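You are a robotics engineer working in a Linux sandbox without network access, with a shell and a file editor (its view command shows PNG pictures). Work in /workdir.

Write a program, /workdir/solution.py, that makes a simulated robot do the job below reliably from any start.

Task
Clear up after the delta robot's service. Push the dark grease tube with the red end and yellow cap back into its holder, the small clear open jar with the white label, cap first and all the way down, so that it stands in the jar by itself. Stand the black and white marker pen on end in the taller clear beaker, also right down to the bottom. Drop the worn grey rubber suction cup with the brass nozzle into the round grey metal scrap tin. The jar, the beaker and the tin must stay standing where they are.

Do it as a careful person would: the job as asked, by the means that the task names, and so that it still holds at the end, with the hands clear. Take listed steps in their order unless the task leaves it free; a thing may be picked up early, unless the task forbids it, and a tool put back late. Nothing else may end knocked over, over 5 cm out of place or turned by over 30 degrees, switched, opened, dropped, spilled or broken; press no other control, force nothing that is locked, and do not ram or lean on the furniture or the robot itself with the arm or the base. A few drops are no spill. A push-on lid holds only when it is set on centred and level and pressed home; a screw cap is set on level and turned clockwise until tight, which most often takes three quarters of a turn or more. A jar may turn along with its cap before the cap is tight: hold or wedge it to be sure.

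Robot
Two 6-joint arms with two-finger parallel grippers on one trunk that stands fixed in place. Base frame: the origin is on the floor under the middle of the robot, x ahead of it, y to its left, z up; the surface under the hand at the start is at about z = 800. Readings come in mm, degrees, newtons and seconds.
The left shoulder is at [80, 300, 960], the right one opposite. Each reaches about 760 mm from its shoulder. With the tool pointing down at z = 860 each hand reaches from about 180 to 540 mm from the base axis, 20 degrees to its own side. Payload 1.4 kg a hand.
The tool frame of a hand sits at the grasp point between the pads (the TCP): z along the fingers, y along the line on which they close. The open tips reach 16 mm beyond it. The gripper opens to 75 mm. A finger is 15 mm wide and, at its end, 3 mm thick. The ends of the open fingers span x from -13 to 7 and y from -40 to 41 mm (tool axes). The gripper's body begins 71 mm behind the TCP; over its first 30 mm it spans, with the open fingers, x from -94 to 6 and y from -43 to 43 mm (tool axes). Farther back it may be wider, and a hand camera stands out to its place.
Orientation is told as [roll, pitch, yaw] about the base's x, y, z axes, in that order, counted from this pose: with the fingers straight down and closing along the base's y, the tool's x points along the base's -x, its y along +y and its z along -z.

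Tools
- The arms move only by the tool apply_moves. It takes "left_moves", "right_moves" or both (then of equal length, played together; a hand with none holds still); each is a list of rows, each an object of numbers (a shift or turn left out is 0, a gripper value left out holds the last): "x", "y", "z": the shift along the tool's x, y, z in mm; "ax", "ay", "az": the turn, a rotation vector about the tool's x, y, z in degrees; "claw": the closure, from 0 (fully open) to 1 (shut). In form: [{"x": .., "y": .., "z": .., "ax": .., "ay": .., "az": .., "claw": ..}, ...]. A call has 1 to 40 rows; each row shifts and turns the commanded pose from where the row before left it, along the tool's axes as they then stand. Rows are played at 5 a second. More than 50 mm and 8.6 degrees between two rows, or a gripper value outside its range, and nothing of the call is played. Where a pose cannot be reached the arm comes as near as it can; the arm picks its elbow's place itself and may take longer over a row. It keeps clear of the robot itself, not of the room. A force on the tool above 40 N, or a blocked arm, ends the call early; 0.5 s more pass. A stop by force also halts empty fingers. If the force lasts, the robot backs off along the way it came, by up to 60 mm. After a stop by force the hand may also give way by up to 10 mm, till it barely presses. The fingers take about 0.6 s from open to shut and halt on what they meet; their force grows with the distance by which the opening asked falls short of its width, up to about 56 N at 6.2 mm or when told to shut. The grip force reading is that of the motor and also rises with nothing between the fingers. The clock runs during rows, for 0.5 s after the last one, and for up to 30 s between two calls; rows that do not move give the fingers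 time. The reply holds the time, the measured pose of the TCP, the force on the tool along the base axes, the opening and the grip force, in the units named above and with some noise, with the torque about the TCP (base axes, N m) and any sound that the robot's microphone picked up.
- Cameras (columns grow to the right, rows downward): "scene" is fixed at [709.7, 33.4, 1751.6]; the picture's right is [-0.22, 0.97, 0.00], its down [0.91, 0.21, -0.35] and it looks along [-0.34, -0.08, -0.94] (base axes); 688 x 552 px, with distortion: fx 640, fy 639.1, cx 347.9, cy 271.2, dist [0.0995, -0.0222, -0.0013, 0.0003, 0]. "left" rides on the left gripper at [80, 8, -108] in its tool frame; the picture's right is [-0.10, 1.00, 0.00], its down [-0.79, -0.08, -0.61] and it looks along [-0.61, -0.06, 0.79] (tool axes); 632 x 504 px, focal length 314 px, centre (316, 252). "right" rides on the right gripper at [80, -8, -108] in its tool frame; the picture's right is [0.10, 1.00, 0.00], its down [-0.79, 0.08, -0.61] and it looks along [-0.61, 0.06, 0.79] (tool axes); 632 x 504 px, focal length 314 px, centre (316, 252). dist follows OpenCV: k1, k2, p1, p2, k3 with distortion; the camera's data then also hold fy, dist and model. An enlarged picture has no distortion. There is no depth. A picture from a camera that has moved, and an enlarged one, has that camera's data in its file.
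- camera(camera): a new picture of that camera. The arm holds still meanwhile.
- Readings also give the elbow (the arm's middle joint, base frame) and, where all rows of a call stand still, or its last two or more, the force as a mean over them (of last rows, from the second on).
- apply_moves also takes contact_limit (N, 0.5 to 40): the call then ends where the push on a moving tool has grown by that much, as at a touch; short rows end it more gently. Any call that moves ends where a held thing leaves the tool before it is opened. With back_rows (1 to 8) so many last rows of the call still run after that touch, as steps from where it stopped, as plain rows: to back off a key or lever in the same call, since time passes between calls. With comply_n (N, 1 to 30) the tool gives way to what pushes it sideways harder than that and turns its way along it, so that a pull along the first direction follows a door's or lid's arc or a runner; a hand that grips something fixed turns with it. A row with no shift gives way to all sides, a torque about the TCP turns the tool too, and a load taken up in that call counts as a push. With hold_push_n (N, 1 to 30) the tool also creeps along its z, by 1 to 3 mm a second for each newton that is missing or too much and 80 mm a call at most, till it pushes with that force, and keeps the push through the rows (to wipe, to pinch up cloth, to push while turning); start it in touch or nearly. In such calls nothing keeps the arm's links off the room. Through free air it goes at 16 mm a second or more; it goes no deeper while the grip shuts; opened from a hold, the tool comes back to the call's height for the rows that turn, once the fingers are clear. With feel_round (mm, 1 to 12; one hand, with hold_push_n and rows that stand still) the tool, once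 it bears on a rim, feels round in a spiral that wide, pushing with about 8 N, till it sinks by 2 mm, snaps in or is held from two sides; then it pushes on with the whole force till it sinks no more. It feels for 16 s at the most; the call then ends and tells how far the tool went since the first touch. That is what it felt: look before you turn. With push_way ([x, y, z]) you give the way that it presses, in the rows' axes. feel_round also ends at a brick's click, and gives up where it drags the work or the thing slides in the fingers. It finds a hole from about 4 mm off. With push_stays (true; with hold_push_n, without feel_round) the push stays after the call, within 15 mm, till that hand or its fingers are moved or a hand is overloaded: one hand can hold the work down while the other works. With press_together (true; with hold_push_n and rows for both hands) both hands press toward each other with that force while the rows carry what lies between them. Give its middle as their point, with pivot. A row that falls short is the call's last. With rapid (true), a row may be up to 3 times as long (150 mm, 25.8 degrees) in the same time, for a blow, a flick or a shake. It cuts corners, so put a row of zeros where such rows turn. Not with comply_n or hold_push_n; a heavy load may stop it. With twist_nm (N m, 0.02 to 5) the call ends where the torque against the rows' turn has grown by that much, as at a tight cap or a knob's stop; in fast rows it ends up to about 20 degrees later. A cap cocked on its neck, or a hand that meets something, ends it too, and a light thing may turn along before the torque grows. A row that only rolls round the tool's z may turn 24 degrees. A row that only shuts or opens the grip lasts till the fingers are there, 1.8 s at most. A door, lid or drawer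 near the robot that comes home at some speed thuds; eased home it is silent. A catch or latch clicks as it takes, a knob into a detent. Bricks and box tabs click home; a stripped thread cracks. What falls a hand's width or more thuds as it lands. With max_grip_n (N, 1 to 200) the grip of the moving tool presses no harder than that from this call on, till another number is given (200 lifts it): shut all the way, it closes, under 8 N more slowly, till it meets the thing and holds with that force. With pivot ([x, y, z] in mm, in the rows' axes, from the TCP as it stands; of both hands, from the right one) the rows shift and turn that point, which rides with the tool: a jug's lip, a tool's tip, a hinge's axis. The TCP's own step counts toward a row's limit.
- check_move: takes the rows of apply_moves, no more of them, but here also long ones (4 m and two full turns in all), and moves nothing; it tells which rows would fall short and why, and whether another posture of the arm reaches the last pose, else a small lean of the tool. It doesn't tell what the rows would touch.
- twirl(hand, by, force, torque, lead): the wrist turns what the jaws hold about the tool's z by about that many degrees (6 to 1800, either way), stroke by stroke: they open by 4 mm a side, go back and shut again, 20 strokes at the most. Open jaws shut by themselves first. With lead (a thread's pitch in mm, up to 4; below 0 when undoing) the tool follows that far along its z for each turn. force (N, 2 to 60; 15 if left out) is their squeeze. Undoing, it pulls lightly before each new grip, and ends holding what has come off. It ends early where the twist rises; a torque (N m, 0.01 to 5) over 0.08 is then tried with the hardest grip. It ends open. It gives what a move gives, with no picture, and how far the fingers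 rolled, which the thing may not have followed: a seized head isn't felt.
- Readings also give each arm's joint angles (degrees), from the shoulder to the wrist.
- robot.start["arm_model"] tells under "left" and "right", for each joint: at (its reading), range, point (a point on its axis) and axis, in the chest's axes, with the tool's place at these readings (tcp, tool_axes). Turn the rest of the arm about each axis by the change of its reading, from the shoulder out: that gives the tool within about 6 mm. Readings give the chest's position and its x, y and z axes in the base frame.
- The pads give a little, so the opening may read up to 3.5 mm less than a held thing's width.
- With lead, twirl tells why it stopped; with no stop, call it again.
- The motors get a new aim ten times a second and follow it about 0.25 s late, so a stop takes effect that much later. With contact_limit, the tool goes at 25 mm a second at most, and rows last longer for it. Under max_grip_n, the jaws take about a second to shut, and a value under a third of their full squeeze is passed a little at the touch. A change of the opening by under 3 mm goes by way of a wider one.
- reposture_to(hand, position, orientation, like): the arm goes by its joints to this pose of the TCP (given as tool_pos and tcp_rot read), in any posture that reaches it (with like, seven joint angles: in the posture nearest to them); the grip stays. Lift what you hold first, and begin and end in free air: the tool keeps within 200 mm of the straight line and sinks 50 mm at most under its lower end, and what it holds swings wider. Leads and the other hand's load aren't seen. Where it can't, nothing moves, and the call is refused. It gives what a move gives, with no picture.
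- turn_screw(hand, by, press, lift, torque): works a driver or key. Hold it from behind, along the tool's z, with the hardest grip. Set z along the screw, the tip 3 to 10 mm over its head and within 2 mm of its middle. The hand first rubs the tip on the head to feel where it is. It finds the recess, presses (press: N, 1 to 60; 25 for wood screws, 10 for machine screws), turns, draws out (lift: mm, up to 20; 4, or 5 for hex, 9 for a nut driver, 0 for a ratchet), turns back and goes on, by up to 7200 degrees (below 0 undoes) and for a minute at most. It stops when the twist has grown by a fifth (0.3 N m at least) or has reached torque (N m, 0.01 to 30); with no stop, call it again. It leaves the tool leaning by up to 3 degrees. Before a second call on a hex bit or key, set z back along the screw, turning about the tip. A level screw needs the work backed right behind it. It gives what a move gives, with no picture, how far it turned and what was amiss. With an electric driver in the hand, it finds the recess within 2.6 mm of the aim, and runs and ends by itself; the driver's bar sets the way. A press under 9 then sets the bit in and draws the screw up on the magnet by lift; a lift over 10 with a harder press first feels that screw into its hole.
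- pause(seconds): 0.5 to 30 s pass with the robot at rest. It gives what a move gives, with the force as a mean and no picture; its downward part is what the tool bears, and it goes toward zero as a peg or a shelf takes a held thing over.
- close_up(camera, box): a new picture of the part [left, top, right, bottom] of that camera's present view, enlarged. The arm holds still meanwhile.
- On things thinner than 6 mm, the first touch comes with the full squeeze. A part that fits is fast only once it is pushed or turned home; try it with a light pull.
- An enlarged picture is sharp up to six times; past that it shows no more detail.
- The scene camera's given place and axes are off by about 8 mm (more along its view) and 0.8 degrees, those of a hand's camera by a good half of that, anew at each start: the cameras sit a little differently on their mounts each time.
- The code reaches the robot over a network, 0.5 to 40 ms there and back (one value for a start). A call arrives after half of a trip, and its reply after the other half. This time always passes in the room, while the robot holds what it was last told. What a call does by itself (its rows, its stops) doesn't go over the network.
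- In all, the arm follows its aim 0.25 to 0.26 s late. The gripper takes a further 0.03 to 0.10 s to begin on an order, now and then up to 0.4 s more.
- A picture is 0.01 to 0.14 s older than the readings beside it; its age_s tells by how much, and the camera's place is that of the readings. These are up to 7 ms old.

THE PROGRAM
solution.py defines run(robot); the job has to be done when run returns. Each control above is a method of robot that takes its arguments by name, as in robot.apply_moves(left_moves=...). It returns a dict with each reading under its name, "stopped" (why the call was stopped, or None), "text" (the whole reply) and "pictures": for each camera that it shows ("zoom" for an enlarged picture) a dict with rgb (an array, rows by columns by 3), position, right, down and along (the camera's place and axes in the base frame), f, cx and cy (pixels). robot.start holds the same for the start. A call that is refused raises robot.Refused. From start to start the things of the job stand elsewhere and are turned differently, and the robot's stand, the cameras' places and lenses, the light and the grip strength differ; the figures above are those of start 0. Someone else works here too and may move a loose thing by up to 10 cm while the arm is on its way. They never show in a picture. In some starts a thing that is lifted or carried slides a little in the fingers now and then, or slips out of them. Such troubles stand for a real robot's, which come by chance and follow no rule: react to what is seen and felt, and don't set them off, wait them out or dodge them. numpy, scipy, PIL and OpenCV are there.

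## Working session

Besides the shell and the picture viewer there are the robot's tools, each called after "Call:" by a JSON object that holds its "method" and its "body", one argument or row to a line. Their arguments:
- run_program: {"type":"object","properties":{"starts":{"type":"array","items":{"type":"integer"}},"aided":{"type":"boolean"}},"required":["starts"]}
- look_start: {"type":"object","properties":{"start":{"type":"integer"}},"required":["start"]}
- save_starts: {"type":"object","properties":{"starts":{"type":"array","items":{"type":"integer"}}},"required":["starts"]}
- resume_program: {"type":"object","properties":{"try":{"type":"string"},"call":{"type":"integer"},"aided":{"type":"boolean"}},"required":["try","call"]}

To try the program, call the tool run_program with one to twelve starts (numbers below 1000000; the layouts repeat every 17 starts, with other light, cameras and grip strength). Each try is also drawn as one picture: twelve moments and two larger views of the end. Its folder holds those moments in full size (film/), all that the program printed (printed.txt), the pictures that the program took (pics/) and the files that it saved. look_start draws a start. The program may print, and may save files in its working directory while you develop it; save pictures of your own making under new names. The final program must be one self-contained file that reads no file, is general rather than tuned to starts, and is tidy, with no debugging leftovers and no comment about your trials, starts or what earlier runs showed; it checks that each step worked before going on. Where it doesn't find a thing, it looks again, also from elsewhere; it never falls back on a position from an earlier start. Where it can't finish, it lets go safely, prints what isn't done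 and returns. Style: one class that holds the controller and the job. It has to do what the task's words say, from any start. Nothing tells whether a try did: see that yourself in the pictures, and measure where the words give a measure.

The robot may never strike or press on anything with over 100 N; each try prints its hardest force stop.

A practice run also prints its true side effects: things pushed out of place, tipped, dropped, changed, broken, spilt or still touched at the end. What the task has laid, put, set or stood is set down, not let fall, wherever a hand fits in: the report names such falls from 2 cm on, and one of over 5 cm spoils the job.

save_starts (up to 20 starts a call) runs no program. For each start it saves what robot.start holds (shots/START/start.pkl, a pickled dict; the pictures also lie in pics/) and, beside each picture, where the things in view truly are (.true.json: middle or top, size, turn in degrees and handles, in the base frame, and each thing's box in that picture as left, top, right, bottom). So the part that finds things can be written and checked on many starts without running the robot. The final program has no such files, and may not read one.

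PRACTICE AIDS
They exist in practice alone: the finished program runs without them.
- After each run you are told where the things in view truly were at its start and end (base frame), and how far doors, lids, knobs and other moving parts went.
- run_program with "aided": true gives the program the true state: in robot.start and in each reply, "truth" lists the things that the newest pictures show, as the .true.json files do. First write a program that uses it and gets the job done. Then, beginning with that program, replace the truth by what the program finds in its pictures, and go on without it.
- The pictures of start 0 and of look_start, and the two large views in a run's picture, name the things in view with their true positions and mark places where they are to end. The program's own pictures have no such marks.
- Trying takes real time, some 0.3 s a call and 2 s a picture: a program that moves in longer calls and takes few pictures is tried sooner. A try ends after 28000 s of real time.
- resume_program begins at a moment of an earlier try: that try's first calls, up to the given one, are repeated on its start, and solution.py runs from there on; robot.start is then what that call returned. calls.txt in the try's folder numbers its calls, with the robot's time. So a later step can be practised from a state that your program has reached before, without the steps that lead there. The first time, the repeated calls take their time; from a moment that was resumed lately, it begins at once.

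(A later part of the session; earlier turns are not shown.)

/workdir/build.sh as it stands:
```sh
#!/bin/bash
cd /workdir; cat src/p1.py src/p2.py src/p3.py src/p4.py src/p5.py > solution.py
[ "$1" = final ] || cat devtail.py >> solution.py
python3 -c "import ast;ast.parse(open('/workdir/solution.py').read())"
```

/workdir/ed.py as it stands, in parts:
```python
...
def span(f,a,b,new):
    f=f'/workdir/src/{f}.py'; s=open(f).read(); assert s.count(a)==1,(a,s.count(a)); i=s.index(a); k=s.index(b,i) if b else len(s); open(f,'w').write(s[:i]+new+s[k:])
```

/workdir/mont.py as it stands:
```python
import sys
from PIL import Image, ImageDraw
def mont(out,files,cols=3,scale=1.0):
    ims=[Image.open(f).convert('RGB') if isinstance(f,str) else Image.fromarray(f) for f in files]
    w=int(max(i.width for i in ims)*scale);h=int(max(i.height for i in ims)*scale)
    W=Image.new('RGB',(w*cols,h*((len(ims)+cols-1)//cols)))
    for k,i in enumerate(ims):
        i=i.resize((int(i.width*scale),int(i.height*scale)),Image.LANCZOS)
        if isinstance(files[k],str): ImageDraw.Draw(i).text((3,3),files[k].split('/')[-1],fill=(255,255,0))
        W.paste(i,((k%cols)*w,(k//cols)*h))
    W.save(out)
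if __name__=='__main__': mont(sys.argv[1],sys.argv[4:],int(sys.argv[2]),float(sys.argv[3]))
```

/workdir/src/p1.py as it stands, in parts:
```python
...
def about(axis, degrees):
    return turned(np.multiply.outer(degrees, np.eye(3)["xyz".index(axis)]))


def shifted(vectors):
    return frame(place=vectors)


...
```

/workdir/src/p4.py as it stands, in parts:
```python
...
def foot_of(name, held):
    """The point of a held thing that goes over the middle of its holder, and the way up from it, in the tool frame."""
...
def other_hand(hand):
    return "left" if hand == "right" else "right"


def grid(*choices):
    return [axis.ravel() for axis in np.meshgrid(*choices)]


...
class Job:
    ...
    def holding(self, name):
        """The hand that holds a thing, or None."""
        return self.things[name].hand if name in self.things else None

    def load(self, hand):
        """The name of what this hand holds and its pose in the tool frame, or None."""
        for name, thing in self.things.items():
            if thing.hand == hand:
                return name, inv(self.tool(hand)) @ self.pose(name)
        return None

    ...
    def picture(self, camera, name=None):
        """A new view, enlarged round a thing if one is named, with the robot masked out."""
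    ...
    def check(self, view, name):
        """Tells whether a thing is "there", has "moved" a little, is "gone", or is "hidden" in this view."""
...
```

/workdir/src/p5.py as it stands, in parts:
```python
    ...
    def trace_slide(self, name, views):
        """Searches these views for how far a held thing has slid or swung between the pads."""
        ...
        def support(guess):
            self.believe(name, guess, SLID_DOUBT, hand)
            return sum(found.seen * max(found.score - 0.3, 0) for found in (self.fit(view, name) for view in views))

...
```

```bash
cd /workdir && cat src/p5.py
```

```text
    def look(self, camera, *names):
        """Takes a picture, learns from it, and tells for each named thing what check does."""
        view = self.picture(camera)
        self.learn(view, skip=names)
        return [self.check(view, name) for name in names]

    def search(self, name):
        """Looks for a thing in a new view of the scene, with any load moved aside, then from each free hand."""
        for hand in filter(self.load, HANDS):
            self.step_aside(hand)
        if self.find(self.picture("scene"), name):
            return True
        for hand, side in HANDS.items():
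            if not self.load(hand):
                for heading in (45, 15):
                    self.travel(hand, shifted([400, side * (300 - 5 * heading), 1070]) @ pointing(-side * heading, 30), FULL_GAP)
                    view = self.picture(hand)
                    self.learn(view)
                    if self.find(view, name):
                        break
                self.park(hand)
                if name in self.things or self.find(self.picture("scene"), name):
                    return True
        return False

    def survey(self, *needed):
        """Brings the things on the table up to date; the needed ones have to be found."""
        view, parked = self.picture("scene"), not any(map(self.load, HANDS))
        if parked:
            self.panel = panel_in(view, self.camera("scene"))
        for name in ("jar", "tin", "cup", "pen", "tube", "beaker"):
            if name in self.put_away or self.holding(name):
                continue
            if name not in self.things or self.check(view, name) == "gone":
                self.find(view, name)
        if parked:
            self.trays = trays_in(view, self.camera("scene"), {name: self.pose(name) for name in self.things})
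        for name in needed:
            if name not in self.things and not self.search(name):
                raise RuntimeError(f"the {name} is not to be seen")
        for name in self.put_away:
            if HOLDERS[name] in self.things and apart(self.pose(name), self.pose(HOLDERS[name]))[0] > 150:
                self.presume_inside(name)

    def presume_inside(self, name):
        self.believe(name, raised(self.pose(HOLDERS[name]), FLOOR), (10, 10, 3, 10, 10, 90))

    def is_inside(self, name):
        """Whether a thing is seen down in its holder."""
        holder = HOLDERS[name]
        self.presume_inside(name)
        if name == "cup":
            return dark_spot(self.picture("scene", holder), self.in_camera("scene", holder, self.state)) > 13
        poses, deviations = poses_inside(name, self.pose(holder))
        for camera in ("scene", *HANDS):
            for score, pose in self.candidates(self.picture(camera, name), name, poses, deviations, scaled=False)[:1]:
                if score > GOOD[name] and stands_inside(name, pose, self.pose(holder)):
                    self.believe(name, pose, (3, 3, 3, 3, 3, 3))
                    return True
        return False

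    # Moving

    def room(self, hand, tools, gap, load=None):
        """The clearance of an arm and its load at these tool poses; a degree of slack in the joints counts as 2 mm."""
        arm = self.arms[hand]
        angles = solve(arm, tools)
        room = 2 * slack(arm, angles - self.state[self.slots[hand, "zeros"]])
        room = np.minimum(room, np.linalg.norm(apply(tools, HAND_CAMERA) - arm.points[1], axis=-1) - 75)
        reached = room > 0
        if not reached.any():
            return room
        parts = arm_parts(arm, angles[reached], gap)
        if load:
            parts.append(placed(tools[reached] @ load[1], filling(load[0])))
        balls = np.concatenate(parts, -2)
        points, (x, y, z, radii) = balls[..., :3], np.moveaxis(balls, -1, 0)
        clear = np.minimum(z - TABLE + 12 * (radii < 6), np.hypot(np.maximum(430 - x, 0), np.maximum(430 - abs(y), 0)))
        for name, thing in self.things.items():
            if thing.hand != hand:
                clear = np.minimum(clear, distance_to(name, apply(inv(self.pose(name)), points)))
        if self.trays is not None:
            cells = np.clip((points[..., :2] - MAP_CORNER) // MAP_CELL, 0, np.subtract(self.trays.shape, 1)).astype(int)
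            trays = np.hypot(self.trays[cells[..., 0], cells[..., 1]], np.maximum(z - TABLE - TRAY_HEIGHT, 0))
            clear = np.min([clear, trays, distance_to_panel(apply(inv(self.panel), points))], 0)
        other = self.tool(other_hand(hand))
        for centre, radius in (([-10, 0, -20], 60), ([-44, 0, -110], 85), (HAND_CAMERA, 35)):
            clear = np.minimum(clear, np.linalg.norm(points - apply(other, centre), axis=-1) - radius)
        room[reached] = np.minimum(room[reached], (clear - radii).min(-1))
        return room

    def play(self, hand, aims, gap=None, rest=1, **options):
        """Sends the arm through these aims; gives why it stopped early, or None."""
        steps = untwist(inv(np.stack([self.aim[hand], *aims])[:-1]) @ aims)
        rows = [dict(zip(("x", "y", "z", "ax", "ay", "az"), step.tolist())) for step in steps] + [{} for _ in range(rest)]
        if gap is not None:
            rows[0]["claw"] = float(np.clip(1 - gap / FULL_GAP, 0, 1))
        for first in range(0, len(rows), 40):
            reply = self.robot.apply_moves(**{hand + "_moves": rows[first:first + 40]}, **options)
            self.read(reply)
            stopped = reply["stopped"] or next((key for key in reply if "out of reach" in key), None)
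            if stopped:
                self.aim[hand] = self.reading[hand]
                return stopped
        self.aim[hand] = aims[-1]
        return None

    def follow(self, hand, path, pace, gap=None, exact=True):
        """Takes the tool along true poses at pace mm a row, then corrects for the soft joints if it has to be exact."""
        wanted = self.reading_for(hand, path[-1])
        shifts, angles = apart(path[:-1], path[1:])
        way = np.r_[0, np.cumsum(np.maximum(shifts, 5 * angles) + 1e-6)]
        most = np.repeat([10, 2], 3) * (way[-1] < 120)
        lead = twist(np.clip(untwist(inv(self.reading[hand]) @ self.aim[hand]), -most, most))
        aims = path @ between(inv(path[0]) @ self.aim[hand], inv(path[-1]) @ wanted @ lead, way / way[-1])
        ramp = np.minimum(np.arange(1, way[-1] // pace + 3), 2.5)
        marks = np.cumsum(np.minimum(ramp, ramp[::-1]))
        places = np.interp(marks / marks[-1] * way[-1], way, np.arange(len(way)))
        before = np.minimum(places.astype(int), len(way) - 2)
        stopped = self.play(hand, aims[before] @ twist((places - before)[:, None] * untwist(inv(aims[before]) @ aims[before + 1])), gap)
        for _ in range(3 if exact else 0):
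            shift, angle = apart(self.reading[hand], wanted)
            if stopped or shift < 1.2 and angle < 0.8 or shift > 20 or angle > 6:
                break
            stopped = self.play(hand, (self.aim[hand] @ inv(self.reading[hand]) @ wanted)[None])
        if stopped or apart(self.reading[hand], wanted)[0] > 25:
            raise RuntimeError(f"the {hand} arm did not get where it should: {stopped or 'it fell short'}")

    def go(self, hand, goal, pace=12, **options):
        self.follow(hand, between(self.tool(hand), goal, np.array([0, 1])), pace, **options)

    def travel(self, hand, goal, gap=None):
        """Goes to a pose by the shortest of many arcs that keeps clear of everything."""
        arm, load, shares = self.arms[hand], self.load(hand), np.linspace(0, 1, 33)
        ends = np.stack([self.tool(hand), goal])
        line = tool_at(arm, np.linspace(*solve(arm, ends), len(shares)))
        line = line @ between(*(inv(line[[0, -1]]) @ ends), shares)
        width = self.gap[hand] if load else max(self.gap[hand], gap or 0)
        first, last = self.room(hand, ends, width, load)
        wanted = np.minimum(np.minimum(first + 100 * shares, last + 100 * (1 - shares)) - 2, 36 if load else 28)
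        early, late, back, aside = grid(*[(0, 30, 70, 130, 200)] * 2, (0, -50, -120), (0, -90, 90))
        order = np.argsort(early + late + 1.5 * abs(back) + 2 * abs(aside))
        humps = 6.75 * np.stack([shares * (1 - shares) ** 2, shares ** 2 * (1 - shares)])
        best = np.inf, None
        for batch in np.array_split(order, 9):
            level = np.multiply.outer(np.c_[back, aside][batch], humps.sum(0) / 1.69)
            paths = shifted(np.stack([level[:, 0], level[:, 1], np.c_[early, late][batch] @ humps], -1)) @ line
            lacks = np.maximum(wanted - self.room(hand, paths, width, load), 0).max(1).round()
            best = min(best, (lacks.min(), paths[lacks.argmin()]), key=lambda entry: entry[0])
            if best[0] == 0:
                break
        if self.room(hand, best[1], width, load).min() < min(first - 5, last - 5, 6):
            raise RuntimeError(f"there is no clear way for the {hand} arm")
        self.follow(hand, best[1], 18 if load else 28, gap, exact=False)

    def park(self, hand):
        """Takes a hand out of the way, to where its camera overlooks the table."""
        goal = shifted([255, 280 * HANDS[hand], 1020]) @ pointing(-35 * HANDS[hand], 52)
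        if apart(self.tool(hand), goal)[0] > 25:
            self.travel(hand, goal, None if self.load(hand) else FULL_GAP)

    def step_aside(self, hand):
        """Takes a hand and its load to its own side of the table."""
        tool = self.tool(hand)
        x, y, turn = grid((380, 420, 460), HANDS[hand] * np.array([180, 240]), (-30, 0, 30))
        tools = shifted(np.c_[x, y, np.full(len(x), tool[2, 3])]) @ about("z", turn) @ frame(tool[:3, :3])
        self.travel(hand, tools[self.room(hand, tools, self.gap[hand], self.load(hand)).argmax()])

    def set_gap(self, hand, gap, force=200):
        self.play(hand, self.aim[hand][None], gap, rest=3, max_grip_n=force)

    # The job

    def settings(self, hand, name, held):
        """The ways to set a held thing into its holder, as (cost, heading, lean, drop), cheapest first."""
        holder = self.pose(HOLDERS[name])
        heading, lean, drop = grid(np.arange(-120, 121, 10), *SETTINGS[name])
        tools = setting_pose(name, held, holder, heading, lean, drop)
        rise = length(HOLDERS[name]) + HOVER - drop
        gap = width_in(name, held) + RELEASE[name]
        room = self.room(hand, np.stack([tools, raised(tools, rise / 2), raised(tools, rise), withdrawn(tools)]), gap).min(0)
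        tilt = np.degrees(np.arccos(np.minimum(abs((tools @ held)[:, 2, 2]), 1)))
        costs = crowding(room) + self.strain(hand, tools) + 0.25 * drop + tilt * (0.06 if name == "cup" else 0.5)
        return [(costs[i], heading[i], lean[i], drop[i]) for i in np.argsort(costs) if room[i] > 3]

    def strain(self, hand, tools):
        """A small cost for an arm that reaches far, or whose wrist is swung or rolled far."""
        angles = solve(self.arms[hand], tools) - self.arms[hand].at
        return 0.03 * abs(angles[..., 4]) + 0.015 * abs(angles[..., 5]) + 0.05 * np.maximum(15 - angles[..., 2], 0)

    def grasps(self, hand, name, cramped=False):
        """The ways to take a thing; cramped ones open less, lean sideways or hold it elsewhere."""
        pose = self.pose(name)
        standing = abs(pose[2, 2]) > 0.8
        rolls = (-25, -12, 0, 12, 25) if cramped and (name == "cup" or not standing) else (0,)
        holds, spares = (CRAMPED_HOLDS[name], (11,)) if cramped else (HOLDS[name], (32, 22))
        heading, pitch, roll, hold, spare = grid(headings_for(name, pose), np.arange(-45, 61, 5), rolls, holds, spares)
        tools = grasp_pose(name, pose, heading, pitch, roll, hold)
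        helds = inv(tools) @ pose
        widths = np.array([width_in(name, held) for held in helds])
        gaps, room = np.minimum(widths.round() + spare, FULL_GAP), np.zeros(len(tools))
        for gap in np.unique(gaps):
            room[gaps == gap] = self.room(hand, backed(tools[gaps == gap], [[0], [25], [STANDOFF]]), gap).min(0)
        costs = crowding(room) + self.strain(hand, tools) + 0.3 * (widths + abs(roll)) + 0.1 * abs(pitch - 40 * standing)
        if name == "cup":
            askew = abs(helds[:, 1, 2])
            costs += askew * (30 - 24 * askew) + 6 * (hold != HOLDS[name][0 if standing else 1])
        return [Record(cost=costs[i], hand=hand, heading=heading[i], pitch=pitch[i], roll=roll[i], hold=hold[i],
                       gap=gaps[i], held=helds[i]) for i in np.flatnonzero(room > (-2 if cramped else 3))]

    def choose_grasp(self, name):
        """The grasp that is cheapest together with the setting down that it allows; that cost is infinite for none."""
        grasps = sorted((grasp for hand in HANDS for grasp in self.grasps(hand, name)), key=lambda grasp: grasp.cost)
        best, onward = (np.inf, grasps[0] if grasps else None), {}
        for grasp in grasps:
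            if grasp.cost >= best[0]:
                break
            key = grasp.hand, grasp.hold, *np.round(grasp.held[:3, 2], 1)
            if key not in onward:
                onward[key] = min(self.settings(grasp.hand, name, grasp.held), default=[np.inf])[0]
            best = min(best, (grasp.cost + onward[key], grasp), key=lambda entry: entry[0])
        return best

    def cramped_grasp(self, name):
        grasps = [grasp for hand in HANDS for grasp in self.grasps(hand, name, cramped=True)]
        return min(grasps, key=lambda grasp: grasp.cost, default=None)

    def grasp_now(self, name, grasp):
        """The pose of a grasp on the thing as it is now believed to lie."""
        pose = self.pose(name)
        heading = min(headings_for(name, pose), key=lambda heading: abs((heading - grasp.heading + 180) % 360 - 180))
        return grasp_pose(name, pose, heading, grasp.pitch, grasp.roll, grasp.hold)

    def pick(self, name, grasp):
        """Closes in on a thing step by step, looking before each, takes it and lifts it."""
        hand = grasp.hand
        planned = self.grasp_now(name, grasp)
        self.travel(hand, backed(planned, STANDOFF), grasp.gap)
        for distance in (STANDOFF, 30, 0, 0):
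            status, = self.look(hand, name)
            if distance == STANDOFF and status != "there":
                status, = self.look("scene", name)
            goal = self.grasp_now(name, grasp)
            shift, angle = apart(planned, goal)
            if status == "gone" or shift > (12 if distance == 0 else 40) or angle > 15:
                raise RuntimeError(f"the {name} is no longer where it was")
            planned = goal
            if apart(self.tool(hand), backed(goal, distance))[0] > (8 if distance else 2.5):
                self.go(hand, backed(goal, distance), exact=distance < STANDOFF)
        width = width_in(name, grasp.held)
        self.set_gap(hand, min(width + 14, grasp.gap), SQUEEZE[name])
        self.set_gap(hand, 0, SQUEEZE[name])
        if not width * 0.45 - 2 < self.gap[hand] < width + 16:
            self.set_gap(hand, grasp.gap)
            raise RuntimeError(f"the fingers did not close on the {name}")
        tool, self.taken_from[name], self.grip[hand] = self.tool(hand), self.pose(name), self.gap[hand]
        self.believe(name, centred(name, inv(tool) @ self.pose(name)), HELD_DOUBT, hand)
        lifts = np.stack([raised(tool, 35), raised(backed(tool, 25), 15)])
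        self.go(hand, lifts[np.minimum(self.room(hand, lifts, self.gap[hand], self.load(hand)), 10).argmax()], exact=False)

    def check_load(self, hand, name):
        """Makes sure that a thing is still held, and sees how it lies in the fingers now."""
        if self.gap[hand] < 1.5:
            del self.things[name]
            raise RuntimeError(f"the {name} has slipped out")
        self.loosen(name, (1, 0.2, 1, 0.5, 2, 0.5))
        view = self.picture(hand)
        if abs(self.gap[hand] - self.grip[hand]) > 2 or self.check(view, name) == "gone":
            self.trace_slide(name, [view, self.picture(other_hand(hand)), self.picture("scene")])
        self.grip[hand] = self.gap[hand]
        return view

    def trace_slide(self, name, views):
        """Searches these views for how far a held thing has slid or swung between the pads."""
        hand = self.holding(name)
        held, down = self.load(hand)[1], -self.tool(hand)[2, :3] * [1, 0, 1]
        turn, slide = grid((0, *range(-90, 0, 15), *range(15, 91, 15)), (0, 18, 36))
        outward = down if name == "cup" else -foot_of(name, held)[1]
        guesses = about("y", turn) @ shifted(np.outer(slide, outward)) @ held

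        def support(guess):
            self.believe(name, guess, SLID_DOUBT, hand)
            return sum(found.seen * max(found.score - 0.3, 0) for found in (self.fit(view, name) for view in views))

        supports = np.array([support(guess) for guess in guesses]) - 0.0005 * (abs(turn) + slide)
        self.believe(name, guesses[supports.argmax()], SLID_DOUBT, hand)
        for view in sorted(views, key=lambda view: -self.fit(view, name).score):
            self.check(view, name)

    def check_holder(self, view, holder):
        """Makes sure from a hand's view and the other cameras that a holder is where it is believed to be."""
        before = self.pose(holder)
        self.learn(view, skip=[name for name, thing in self.things.items() if thing.hand or name == holder])
        statuses = [self.check(view, holder), *self.look(other_hand(view.camera), holder), *self.look("scene", holder)]
        gone = statuses[2] == "gone" or "gone" in statuses and "there" not in statuses and holder != "beaker"
        if gone or apart(before, self.pose(holder))[0] > 15:
            raise RuntimeError(f"the {holder} is no longer where it was")

    def place(self, hand, name):
        """Brings a held thing over its holder, lowers it in step by step, looking before each, and lets go."""
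        holder = HOLDERS[name]
        self.check_load(hand, name)
        held = self.load(hand)[1]
        ways = self.settings(hand, name, held)
        if not ways:
            self.put_down(hand, name)
            raise RuntimeError(f"the {name} cannot be brought into the {holder} as it was held")
        _, heading, lean, drop = ways[0]

        def target(height):
            return setting_pose(name, self.load(hand)[1], self.pose(holder), heading, lean, height)

        rim = length(holder) - FLOOR
        self.travel(hand, target(rim + HOVER))
        for height in (rim + 8, max(rim - 25, drop), max(drop, 2)):
            self.check_holder(self.check_load(hand, name), holder)
            if name != "cup" and apart(held, self.load(hand)[1])[1] > 12:
                raise RuntimeError(f"the {name} has swung in the fingers")
            if height > rim:
                self.go(hand, target(rim + 20), exact=False)
            self.go(hand, target(height), pace=8)
        if drop == 0:
            self.go(hand, raised(self.tool(hand), -PRESS), pace=4, exact=False)
        self.release(hand, name)
        self.put_away.add(name)

    def spot_for(self, hand, name):
        """The tool setting a held thing on a free spot as it rested before, if possible where it is easy to take."""
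        held, before = self.load(hand)[1], self.taken_from[name]
        x, y, turn = grid(np.arange(370, 531, 40), np.arange(-240, 281, 40), np.arange(-90, 91, 30))
        centre = apply(before, middle(name)) * [1, 1, 0]
        tools = shifted(np.c_[x, y, 0 * x]) @ about("z", turn) @ shifted(-centre) @ before @ inv(held)
        room = np.minimum(self.room(hand, raised(tools, 25), self.gap[hand], (name, held)),
                          self.room(hand, np.stack([tools, withdrawn(tools)]), self.gap[hand] + RELEASE[name]).min(0))
        order = np.argsort(crowding(room) + 0.02 * apart(self.tool(hand), tools)[0])
        tools, costs = tools[order[room[order] > 3]][:60:3], []
        if not len(tools):
            raise RuntimeError(f"there is no free spot for the {name}")
        for tool in tools if HOLDERS[name] in self.things else ():
            self.believe(name, tool @ held, np.ones(6))
            costs.append(self.choose_grasp(name)[0])
        self.believe(name, held, HELD_DOUBT, hand)
        return tools[np.argmin(costs or 0)]

    def put_down(self, hand, name):
        tool = self.spot_for(hand, name)
        self.travel(hand, raised(tool, 35))
        self.go(hand, raised(tool, 2), pace=8)
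        self.go(hand, raised(self.tool(hand), -PRESS / 2), pace=4, exact=False)
        self.release(hand, name)

    def release(self, hand, name):
        pose = self.pose(name)
        self.set_gap(hand, self.gap[hand] + RELEASE[name])
        self.believe(name, pose, (4, 4, 3, 5, 5, 5))
        self.go(hand, withdrawn(self.tool(hand)), exact=False)

    def recover(self):
        """Backs the hands away from whatever they are near."""
        for hand in HANDS:
            load, tool = self.load(hand), self.tool(hand)
            if load and self.gap[hand] < 1.5:
                del self.things[load[0]]
            elif load:
                self.go(hand, raised(tool, max(TABLE + 125 - lowest(load[0], self.pose(load[0])), 1)), exact=False)
                continue
            if tool[0, 3] > 290 or tool[2, 3] < 970:
                self.go(hand, withdrawn(tool), exact=False)
            self.park(hand)

    def is_done(self, name):
        """Looks over the table and tells whether a thing is in its holder."""
        self.recover()
        self.survey(HOLDERS[name])
        if name in self.things and name not in self.put_away:
            return False
        if self.is_inside(name):
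            self.put_away.add(name)
            return True
        self.put_away.discard(name)
        self.things.pop(name, None)
        return False

    def bring(self, name):
        """Takes a thing to its holder, from the table or from the hand that has it."""
        if name not in self.things:
            self.survey(name, HOLDERS[name])
        if not self.holding(name):
            grasp = self.choose_grasp(name)[1] or self.cramped_grasp(name)
            if grasp is None:
                raise RuntimeError(f"neither hand can get at the {name}")
            self.pick(name, grasp)
        hand = self.holding(name)
        self.place(hand, name)
        self.park(hand)

    def stow(self, name):
        """Works at one thing till it is seen in its holder; gives what stood in the way if that fails."""
        trouble = "it is not seen there"
        for attempts_left in range(ATTEMPTS, -1, -1):
            try:
                if self.trays is None:
                    self.prepare()
                if self.is_done(name):
                    return None
                if attempts_left:
                    self.bring(name)
                elif self.holding(name):
                    self.put_down(self.holding(name), name)
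                    self.recover()
            except (RuntimeError, self.robot.Refused) as error:
                trouble = self.noted(error)
        if name not in self.things and HOLDERS[name] in self.things:
            self.presume_inside(name)
            self.put_away.add(name)
        return trouble

    def noted(self, error):
        return str(error)

    def prepare(self):
        """Finds each hand's camera by its fingers, clears the view, and sees the table with all cameras."""
        for hand in HANDS:
            view = make_view(self.robot.start["pictures"][hand])
            view.camera = hand
            found = self.fit(view, "fingers")
            if found.score > 0.5:
                self.absorb(view, "fingers", found)
        for hand in HANDS:
            tool = self.tool(hand)
            self.go(hand, shifted([min(300 - tool[0, 3], 0), 0, 10]) @ tool, pace=25, exact=False)
            self.park(hand)
        self.survey()
        for hand in HANDS:
            self.look(hand)

    def run(self):
        troubles = {name: self.stow(name) for name in HOLDERS}
        for name, holder in HOLDERS.items():
            trouble = troubles[name] or self.stow(name)
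            if trouble:
                print(f"Not done: the {name} is not in the {holder}: {trouble}.")


def run(robot):
    Job(robot).run()
```

```bash
cd /workdir && cat devtail.py && cat ed.py sh.sh rp.py t37.py tp.py && ls runs
```

```text
# ---- development harness ----
import pickle as _pickle, time as _time, traceback as _tb, builtins as _b
np.set_printoptions(precision=1, suppress=True, linewidth=200)
_NAMES = {'grease tube': 'tube', 'nut jar': 'jar', 'marker pen': 'pen', 'water beaker': 'beaker', 'worn suction cup': 'cup', 'scrap tin': 'tin'}
_lines = []
def note(*a): _lines.append(' '.join(str(x) for x in a))
def print(*a):
    note('PRINT', *a); _b.print(len(_spy.log) - 1, *a)


_last = [None]; _match = match
def match(*a):
    _last[0] = _match(*a); return _last[0]


class Spy:
    def __init__(s, robot):
        s.r = robot; s.Refused = robot.Refused; s.log = [('start', None, robot.start)]; s.truth = {}
        s.start = robot.start; s.take(robot.start)
    def take(s, o):
        for t in o.get('truth', []):
            if t['name'] in _NAMES: s.truth[_NAMES[t['name']]] = t
    def __getattr__(s, name):
        def call(**k):
            o = getattr(s.r, name)(**k); s.take(o)
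            c = dict(o); c.pop('text', None)
            if o.get('pictures'):
                c['pictures'] = {a: {**p, 'rgb': None} for a, p in o['pictures'].items()}
            s.log.append((name, k, c)); n = len(s.log) - 1
            if name == 'apply_moves':
                h = 'left' if 'left_moves' in k else 'right'
                extra = [l for l in o['text'].split('\n') if 'reach' in l or not l.startswith(('left', 'right', 'chest', 'time'))]
                note(f'#{n} move', h, len(k[h + '_moves']), 'rows t', o['time'], 'pos', np.array(o[h + '_tool_pos']), 'F', np.array(o[h + '_force']), 'gap', o[h + '_finger_gap'], o[h + '_finger_force'], o['stopped'] or '', extra or '')
            else: note(f'#{n}', name, k)
            return o
        return call


class Dev(Job):
    def err(s, name):
        t = _spy.truth.get(name)
        if t is None or name not in s.things: return ''
        p = s.pose(name)
        return f"err {apply(p, middle(name)) - t['centre']} tilt {np.degrees(np.arccos(np.clip(p[2, 2], -1, 1))):.0f}/{t['tilt']}"
    def fit(s, view, name, leeway=None):
        f = super().fit(view, name, leeway)
        if f.seen > 0.2: s.fits = getattr(s, 'fits', []) + [f"{name}{'+' if leeway else ''} {f.score:.2f}/{f.seen:.2f}"]
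        return f
    def noted(s, e):
        print('TROUBLE', str(e)[:150]); return str(e)
    def put_down(s, hand, name):
        print('PUTDOWN', name); super().put_down(hand, name)
    def flush(s):
        r = ' '.join(getattr(s, 'fits', [])); s.fits = []; return r
    def absorb(s, view, name, found, gate=30):
        r = super().absorb(view, name, found, gate)
        if not r: note('     gated', name)
        return r
    def learn(s, view, skip=()):
        super().learn(view, skip); note('     learn', view.camera, s.flush())
    def check(s, view, name):
        r = super().check(view, name); note('     check', view.camera, r, s.flush()[-60:], s.err(name)); return r
    def trace_slide(s, name, views):
        h = s.load(s.holding(name))[1]; super().trace_slide(name, views); s.flush()
        print('SLIDE', name, untwist(s.load(s.holding(name))[1] @ inv(h)), s.err(name))
    def confirm(s, camera, name, pose, dev):
        r = super().confirm(camera, name, pose, dev); note('     confirm', name, r, f'{_last[0].score:.2f}/{_last[0].seen:.2f}', apply(pose, middle(name)), s.err(name)); return r
    def candidates(s, view, name, poses, dev, **k):
        r = super().candidates(view, name, poses, dev, **k); note('     cands', name, [(round(float(a), 2), *[int(v) for v in apply(p, middle(name))]) for a, p in r[:4]]); return r
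    def is_inside(s, name):
        r = super().is_inside(name); note('INSIDE', name, r, s.err(name)); return r
    def pick(s, name, g):
        note('GRASP', name, {k: (round(float(v), 1) if k != 'hand' else v) for k, v in vars(g).items() if k != 'held'}, np.array(s.settings(g.hand, name, g.held)[:1]), s.err(name)); super().pick(name, g)
    def follow(s, hand, path, pace, *a, **k):
        try: super().follow(hand, path, pace, *a, **k)
        finally: note('     reached', hand, 'off', untwist(inv(path[-1]) @ s.tool(hand)), 'lead', untwist(inv(s.reading[hand]) @ s.aim[hand]))
    def release(s, hand, name):
        note('RELEASE', name, s.err(name), 'truth', _spy.truth.get(name, {}).get('centre'), 'holder', s.err(HOLDERS[name])); super().release(hand, name)


def run(robot):
    global _spy
    _spy = Spy(robot); t = _time.process_time()
    try:
        Dev(_spy).run()
    except Exception:
        note(_tb.format_exc()); _b.print(_tb.format_exc()[-900:])
    _b.print('calls', len(_spy.log), 'cpu', round(_time.process_time() - t))
    open('notes.txt', 'w').write('\n'.join(_lines))
    _spy.log[0] = ('start', None, {**robot.start, 'pictures': {a: {**p, 'rgb': None} for a, p in robot.start['pictures'].items()}})
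    _pickle.dump(_spy.log, open('log.pkl', 'wb'))
def sub(f,a,b):
    f=f'/workdir/src/{f}.py'; s=open(f).read(); assert s.count(a)==1,(f,a,s.count(a)); open(f,'w').write(s.replace(a,b))
def span(f,a,b,new):
    f=f'/workdir/src/{f}.py'; s=open(f).read(); assert s.count(a)==1,(a,s.count(a)); i=s.index(a); k=s.index(b,i) if b else len(s); open(f,'w').write(s[:i]+new+s[k:])
#!/bin/bash
# sh.sh run from to : notes between call numbers
awk -v a=$2 -v b=$3 '/^#/{n=substr($1,2)+0} n>=a&&n<=b' runs/$1/notes.txt | cut -c1-${4:-170}
"""replay a run with its own program up to a call; gives the job's state"""
import pickle,glob,os,sys,numpy as np
from PIL import Image
def load(run):
    L=pickle.load(open(f'runs/{run}/log.pkl','rb'))
    files=sorted(f for f in glob.glob(f'runs/{run}/pics/*.png') if not os.path.basename(f).startswith('000'))
    k=0
    for i,(n,a,o) in enumerate(L):
        for c,p in (o.get('pictures') or {}).items():
            if i==0: p['file']=f'runs/{run}/pics/000_{c}.png'
            else:
                p['file']=files[k]; k+=1
                assert p['file'].endswith(c+'.png'),(i,c,p['file'])
    return L
def fill(o):
    o=dict(o)
    if o.get('pictures'): o['pictures']={c:{**p,'rgb':np.array(Image.open(p['file']).convert('RGB'))} for c,p in o['pictures'].items()}
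    return o
class Halt(BaseException): pass
class Rob:
    class Refused(Exception): pass
    def __init__(s,L,stops,cb): s.L=L; s.i=0; s.stops=stops; s.start=fill(L[0][2]); s.cb=cb
    def __getattr__(s,name):
        def call(**k):
            if s.i in s.stops: s.cb(s.i)
            if s.i>=max(s.stops): raise Halt
            s.i+=1; assert s.L[s.i][0]==name,(s.i,name,s.L[s.i][0])
            return fill(s.L[s.i][2])
        return call
def states(run,*stops):
    """the job's state just before the call after each stop"""
    import copy
    todo=[n for n in stops if not os.path.exists(f'tmp/st_{run}_{n}.pkl')]
    if todo:
        L=load(run); ns={}
        exec(open(f'runs/{run}/solution.py').read().split('# ---- development harness')[0],ns)
        def cb(i): pickle.dump({k:v for k,v in vars(job).items() if k!='robot'},open(f'tmp/st_{run}_{i}.pkl','wb'))
        ns['print']=lambda *a:None
        job=ns['Job'](Rob(L,todo,cb))
        try: job.run(); cb(len(L)-1)
        except Halt: pass
    return [pickle.load(open(f'tmp/st_{run}_{n}.pkl','rb')) for n in stops]
def job_at(Job,run,n):
    j=Job.__new__(Job); vars(j).update(states(run,n)[0]); return j
def surveys(run):
    import re
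    t=open(f'runs/{run}/notes.txt').read()
    return [int(m) for m in re.findall(r"#(\d+) camera \{'camera': 'scene'\}\n\s+check scene \w+ jar",t)]
from lib import *
import rp,re
# slide search replay
def views(j,L,ns):
    out=[]
    for n in ns:
        (cam,p),=rp.fill(L[n][2])['pictures'].items(); out.append(j.masked(make_view(p),cam))
    return out
for run,n,name in [('012_start18',40,'tube'),('012_start18',48,'tube'),('012_start18',66,'tube'),('011_start10',38,'tube'),('012_start19',120,'cup'),('012_start18',191,'cup'),('012_start19',77,'pen')]:
    j=rp.job_at(Job,run,n-1); L=rp.load(run); v=views(j,L,(n,n+1,n+2)); T=centres(L[n][2]['truth']); hand=j.holding(name)
    if name=='pen':
        j.believe(name,about('y',-50)@j.load(hand)[1],HELD_DOUBT,hand)
    e0=apply(j.pose(name),middle(name))-T[name]; t=time.time(); j.trace_slide(name,v); p=j.pose(name)
    print(run,n,e0,'->',apply(p,middle(name))-T[name],'tilt',np.degrees(np.arccos(p[2,2])).round(),[t['tilt'] for t in L[n][2]['truth'] if NAMES.get(t['name'])==name],'holder',j.pose(HOLDERS[name])[:2,3]-T[HOLDERS[name]][:2] if HOLDERS[name] in T else '',[round(float(j.fit(x,name).score),2) for x in v],round(time.time()-t),flush=True)
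from lib import *
def true_pose(t):
    n=NAMES[t['name']]; c=np.array(t['centre'],float)
    R=about('z',t['yaw']+180)@about('y',90) if n=='pen' else about('z',t['yaw'])
    return shifted(c)@R@shifted(-middle(n))
def world(s):
    st=pickle.load(open(f'shots/{s}/start.pkl','rb'))
    t=json.load(open(glob.glob(f'shots/{s}/pics/*scene.true.json')[0])); t=t if isinstance(t,list) else t['things']
    j=Job(Record(start=st)); v=j.masked(make_view(st['pictures']['scene']),'scene')
    for x in t:
        if x['name'] in NAMES: j.believe(NAMES[x['name']],true_pose(x),np.ones(6))
    for n in list(j.things): j.check(v,n)
    j.panel=panel_in(v,j.camera('scene')); j.trays=trays_in(v,j.camera('scene'),{n:j.pose(n) for n in j.things})
    for h in HANDS: j.reading[h]=shifted([255, 280 * HANDS[h], 1020]) @ pointing(-35 * HANDS[h], 52)
    return j,v
if __name__=='__main__':
  for s in map(int,sys.argv[1:]):
    j,v=world(s); line=f'{s}:'
    for n,h in HOLDERS.items():
        t0=time.time()
        try:
            g=j.choose_grasp(n)[1]; w=j.settings(g.hand,n,g.held)[0]
            if n=='cup': line+=f' {n} {g.hand} c{g.cost:.0f} h{g.heading:.0f} p{g.pitch} {g.hold} g{g.gap:.0f} r{j.room(g.hand,backed(j.grasp_now(n,g),[0,25,70]),g.gap).min():.0f} -> c{w[0]:.0f} h{w[1]} l{w[2]} d{w[3]} ({time.time()-t0:.0f}s) |'
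        except (RuntimeError,KeyError) as e: line+=f' {n} {e} |'
        j.believe(n,raised(shifted(j.pose(h)[:3,3]),6),np.ones(6))
    print(line,flush=True)
002_start0
003_start0
004_start0
006_start0
006_start1
006_start12
006_start2
006_start7
007_start0
008_start1
008_start2
008_start3
008_start4
008_start5
008_start6
009_start8
010_start12
011_start10
011_start11
011_start13
011_start14
011_start4
011_start6
011_start7
011_start8
011_start9
012_start15
012_start16
012_start17
012_start18
012_start19
012_start20
012_start21
012_start22
012_start25
012_start7
```

```bash
cd /workdir && cat lib.py && ./sh.sh 012_start18 180 215 200; grep -h "move" runs/01[12]_start*/notes.txt | head -0; for r in runs/01[12]_start*; do echo $r $(grep -c "has slipped" $r/notes.txt); done
```

```text
import pickle,time,json,glob,sys,os
exec(''.join(open(f'/workdir/src/p{i}.py').read() for i in (1,2,3,4,5) if os.path.exists(f'/workdir/src/p{i}.py')))
from mont import mont
np.set_printoptions(precision=2,suppress=True,linewidth=170)
NAMES={'grease tube':'tube','nut jar':'jar','marker pen':'pen','water beaker':'beaker','worn suction cup':'cup','scrap tin':'tin'}
def centres(ts): return {NAMES[t['name']]:np.array(t['centre'],float) for t in ts if t['name'] in NAMES}
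def overlay(view,things,scale=1):
    im=np.clip(view.rgb*150,0,255).astype(np.uint8)
    im[view.free==0]=im[view.free==0]//2+np.array([0,0,40],np.uint8)
    im=cv2.resize(im,None,fx=scale,fy=scale,interpolation=cv2.INTER_CUBIC)
    col=[(0,255,0),(255,0,255),(0,0,255),(0,255,255),(0,255,0)]
    for n,T in things.items():
        if apply(T,middle(n))[2]<20: continue
        e=edges_seen(n,T,0.02)
        for u,k in zip(pixels(view,apply(T,e.points)),e.kinds):
            if np.abs(u).max()<3000: cv2.circle(im,tuple(np.round(((u+.5)*scale-.5)*16).astype(int)),16,col[k],-1,cv2.LINE_AA,4)
    return im
#180 camera {'camera': 'right'}
     learn right pen 0.12/0.59 beaker 0.53/0.41 tin 0.37/0.41
     check right there cup 0.65/1.00 cup+ 0.68/1.00 err [0.4 0.3 0.1] tilt 0/0
#181 move right 5 rows t 197.4 pos [ 472.4 -229.3  841. ] F [-1.7 -0.2  1.6] gap 75.0 0.1  
#182 move right 2 rows t 198.4 pos [ 472.3 -231.9  830.4] F [-1.6 -0.3  0.9] gap 75.0 0.0  
#183 move right 2 rows t 199.3 pos [ 472.4 -231.4  830.4] F [-3.9 -0.6  0.4] gap 75.0 0.1  
#184 move right 2 rows t 200.2 pos [ 473.  -231.1  831.5] F [-2.3 -1.4 -0.7] gap 75.0 0.1  
     reached right off [ 0.6 -0.5  0.7  0.1  0.  -0.3] lead [-2.3  2.8  0.  -0.3  0.1  0.2]
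#185 camera {'camera': 'right'}
     learn right pen 0.00/0.24 beaker 0.48/0.26 tin 0.33/0.35
     check right there cup 0.67/1.00 cup+ 0.68/1.00 err [0.4 0.3 0.1] tilt 0/0
#186 move right 4 rows t 202.5 pos [ 474.9 -230.3  833.3] F [-0.9 -0.6  0.6] gap 56.1 0.1  
#187 move right 4 rows t 204.4 pos [ 474.8 -230.3  833.1] F [-1.9 -0.5  1. ] gap 43.0 25.7  
#188 move right 5 rows t 205.9 pos [ 472.4 -230.6  858.5] F [ 1.5 -0.2 -2.8] gap 43.0 25.9  
     reached right off [ 7.4 -2.1  6.2  0.6  0.5 -0.7] lead [-8.1  2.7 -5.5 -0.7 -0.4  0.8]
#189 camera {'camera': 'right'}
     check right there cup 0.63/0.97 cup+ 0.66/0.97 err [1.2 0.2 0.6] tilt 1/1
#190 move right 34 rows t 213.7 pos [ 717.6 -100.4  935.8] F [-7.2 -1.5 -1. ] gap 41.6 25.7  
     reached right off [ 0.2  1.6 -3.   0.1  0.6  0.3] lead [ 0.  -2.2  2.8 -0.1 -0.7 -0.3]
#191 camera {'camera': 'right'}
     check right gone cup 0.29/0.96 cup+ 0.42/0.94 err [-0.2 -0.7  0.5] tilt 30/32
     learn right tube 0.16/0.67
     check right there tin 0.83/0.57 tin+ 0.81/0.59 err [3.2 1.5 0. ] tilt 0/0
#192 camera {'camera': 'left'}
     learn left cup 0.04/0.42 pen 0.21/0.96 beaker 0.44/0.71 jar 0.30/1.00 tube 0.28/1.00
     check left there tin 0.64/1.00 tin+ 0.65/1.00 err [3.2 1.5 0. ] tilt 0/0
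#193 camera {'camera': 'scene'}
     learn scene cup 0.28/0.75 pen 0.63/1.00 beaker 0.62/0.92 jar 0.70/1.00 tube 0.55/0.45
     check scene there tin 0.65/0.81 tin+ 0.65/0.81 err [3.3 1.8 0. ] tilt 0/0
#194 move right 3 rows t 215.7 pos [721.1 -99.7 930.5] F [-8.  -1.4  0.4] gap 41.6 25.9  
     reached right off [-0.1  0.2  0.9 -0.2 -0.1  0. ] lead [ 0.6 -2.6  2.5  0.1 -0.5 -0.4]
#195 move right 5 rows t 217.2 pos [722.2 -99.6 920. ] F [0.4 0.1 1.6] gap 41.6 25.5  
#196 move right 2 rows t 218.2 pos [ 721.3 -100.7  915.6] F [ 0.1 -0.6  1.9] gap 41.6 25.9  
#197 move right 2 rows t 219.1 pos [ 720.7 -100.7  912.5] F [-2.8 -0.9  0.6] gap 41.6 25.6  
#198 move right 2 rows t 220.0 pos [ 720.5 -100.4  912.5] F [-1.2  0.1  1.8] gap 41.6 26.0  
     reached right off [ 1.3 -0.1  0.4  0.1 -0.1 -0. ] lead [ 6.6 -0.7  1.9 -0.3  0.8  0.4]
#199 camera {'camera': 'right'}
     check right gone cup 0.42/0.94 cup+ 0.44/0.95 err [ 0.5 -0.3  4.5] tilt 31/32
     learn right tube 0.35/0.69
     check right there tin 0.74/0.70 tin+ 0.71/0.70 err [3.3 1.7 0. ] tilt 0/0
#200 camera {'camera': 'left'}
     learn left cup 0.29/0.41 pen 0.10/0.69 beaker 0.43/0.75 jar 0.31/1.00 tube 0.28/1.00
     check left there tin 0.64/0.95 tin+ 0.64/0.97 err [3.3 1.7 0. ] tilt 0/0
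#201 camera {'camera': 'scene'}
     learn scene cup 0.41/0.72 pen 0.63/1.00 beaker 0.62/0.93 jar 0.70/1.00 tube 0.56/0.45
     check scene there tin 0.62/0.78 tin+ 0.62/0.78 err [3.4 1.8 0. ] tilt 0/0
#202 move right 6 rows t 222.6 pos [ 720.  -101.2  882.8] F [-0.2  0.8  1.1] gap 41.6 25.8  
#203 move right 2 rows t 223.5 pos [ 720.5 -100.4  883.4] F [2.3 0.2 0.5] gap 41.6 25.7  
     reached right off [ 0.9 -0.1  0.6  0.1  0.2  0.1] lead [ 4.6 -0.5  2.1 -0.2 -0.2  0. ]
#204 camera {'camera': 'right'}
     check right hidden cup 0.43/0.49 cup+ 0.48/0.47 err [1.  1.  4.7] tilt 31/32
     learn right tube 0.21/0.74
     check right gone tin 0.18/0.66 tin+ 0.16/0.64 err [3.4 1.8 0. ] tilt 0/0
#205 camera {'camera': 'left'}
     learn left pen 0.18/0.48 beaker 0.44/0.78 jar 0.31/1.00 tube 0.30/1.00
     check left there tin 0.64/0.85 tin+ 0.64/0.85 err [3.4 1.8 0. ] tilt 0/0
#206 camera {'camera': 'scene'}
     learn scene cup 0.47/0.76 pen 0.63/1.00 beaker 0.61/0.97 jar 0.69/1.00 tube 0.55/0.45
     check scene there tin 0.59/0.77 tin+ 0.62/0.78 err [3.4 1.9 0. ] tilt 0/0
#207 move right 3 rows t 225.7 pos [ 720.7 -100.7  882.7] F [ 1.  -0.1  1.1] gap 41.6 25.7  
#208 move right 2 rows t 226.6 pos [ 719.4 -100.1  881. ] F [-2.4  0.6  0.2] gap 41.6 25.8  
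#209 move right 2 rows t 227.6 pos [ 719.2 -100.4  880.7] F [-3.1 -0.3 -0.4] gap 41.6 25.9  
#210 move right 2 rows t 228.5 pos [ 719.9 -100.6  881.6] F [-1.5 -0.3 -0.5] gap 41.6 25.7  
     reached right off [2.8 0.  0.5 0.1 0.3 0.1] lead [-6.5 -2.   0.4  0.1 -0.7 -0.2]
#211 camera {'camera': 'right'}
     check right there cup 0.47/0.48 cup+ 0.45/0.47 err [1.9 1.4 2.9] tilt 31/31
RELEASE cup err [1.9 1.4 2.9] tilt 31/31 truth [720.0, -102.0, 864.0] holder err [3.4 1.9 0. ] tilt 0/0
#212 move right 4 rows t 230.1 pos [ 721.  -100.8  884.4] F [-3.6 -0.5 -0.1] gap 55.4 0.1  
#213 move right 8 rows t 232.3 pos [ 676.3 -125.2  906.1] F [ 6.4  2.  -1.7] gap 55.4 0.1  
     reached right off [7.6 1.3 3.7 0.  0.6 0.4] lead [-11.   -2.8  -3.3   0.1  -1.2  -0.6]
#214 move right 21 rows t 237.1 pos [ 259.6 -280.9 1020.9] F [0.9 0.5 2.2] gap 75.0 0.1  
     reached right off [-1.7 -1.4 -0.   0.7 -0.3 -0.4] lead [ 2.   1.5 -0.2 -0.7  0.3  0.4]
#215 camera {'camera': 'scene'}
     check scene there jar 0.70/1.00 jar+ 0.70/1.00 err [ 0.3  3.4 -0. ] tilt 0/0
     check scene there tin 0.67/1.00 tin+ 0.68/1.00 err [3.4 1.9 0. ] tilt 0/0
     check scene there tube 0.56/0.45 tube+ 0.55/0.45 err [291.9 125.9 -53.7] tilt 90/37
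     check scene there beaker 0.80/1.00 beaker+ 0.80/1.00 err [ 1.8  2.  -0.3] tilt 0/0
runs/011_start10 0
runs/011_start11 0
runs/011_start13 0
runs/011_start14 0
runs/011_start4 0
runs/011_start6 0
runs/011_start7 0
runs/011_start8 0
runs/011_start9 0
runs/012_start15 0
runs/012_start16 0
runs/012_start17 0
runs/012_start18 0
runs/012_start19 0
runs/012_start20 0
runs/012_start21 0
runs/012_start22 0
runs/012_start25 0
runs/012_start7 0
```

```bash
cd /workdir && python3 - <<'E'
from ed import *
span('p5','''        view = self.picture(hand)
        if abs(self.gap[hand] - self.grip[hand]) > 2''','''        self.grip[hand] = self.gap[hand]
        return view''','''        view = self.picture(hand)
        if name == "cup":
            self.check(view, name)
        elif abs(self.gap[hand] - self.grip[hand]) > 2 or self.check(view, name) == "gone":
            self.trace_slide(name, [view, self.picture(other_hand(hand)), self.picture("scene")])
''')
span('p5','''        """Searches these views for how far a held''','''        def support(guess):''','''        """Searches these views for how far the held tube or pen has slid or swung between the pads."""
        hand = self.holding(name)
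        held = self.load(hand)[1]
        turn, slide = grid((0, *range(-90, 0, 15), *range(15, 91, 15)), (0, 18, 36))
        guesses = about("y", turn) @ shifted(np.outer(-slide, foot_of(name, held)[1])) @ held

''')
E
./build.sh && timeout 550 python3 tp.py 0 1 2 3 4 5 6 7 8 9 10 11 12 13 14 15 16
```

```text
Traceback (most recent call last):
  File "/workdir/tp.py", line 18, in <module>
    j,v=world(s); line=f'{s}:'
        ~~~~~^^^
  File "/workdir/tp.py", line 12, in world
    for n in list(j.things): j.check(v,n)
                             ~~~~~~~^^^^^
  File "<string>", line 954, in check
  File "<string>", line 942, in fit
  File "<string>", line 934, in screens
ValueError: matmul: Input operand 1 does not have enough dimensions (has 0, gufunc core with signature (n?,k),(k,m?)->(n?,m?) requires 1)
```

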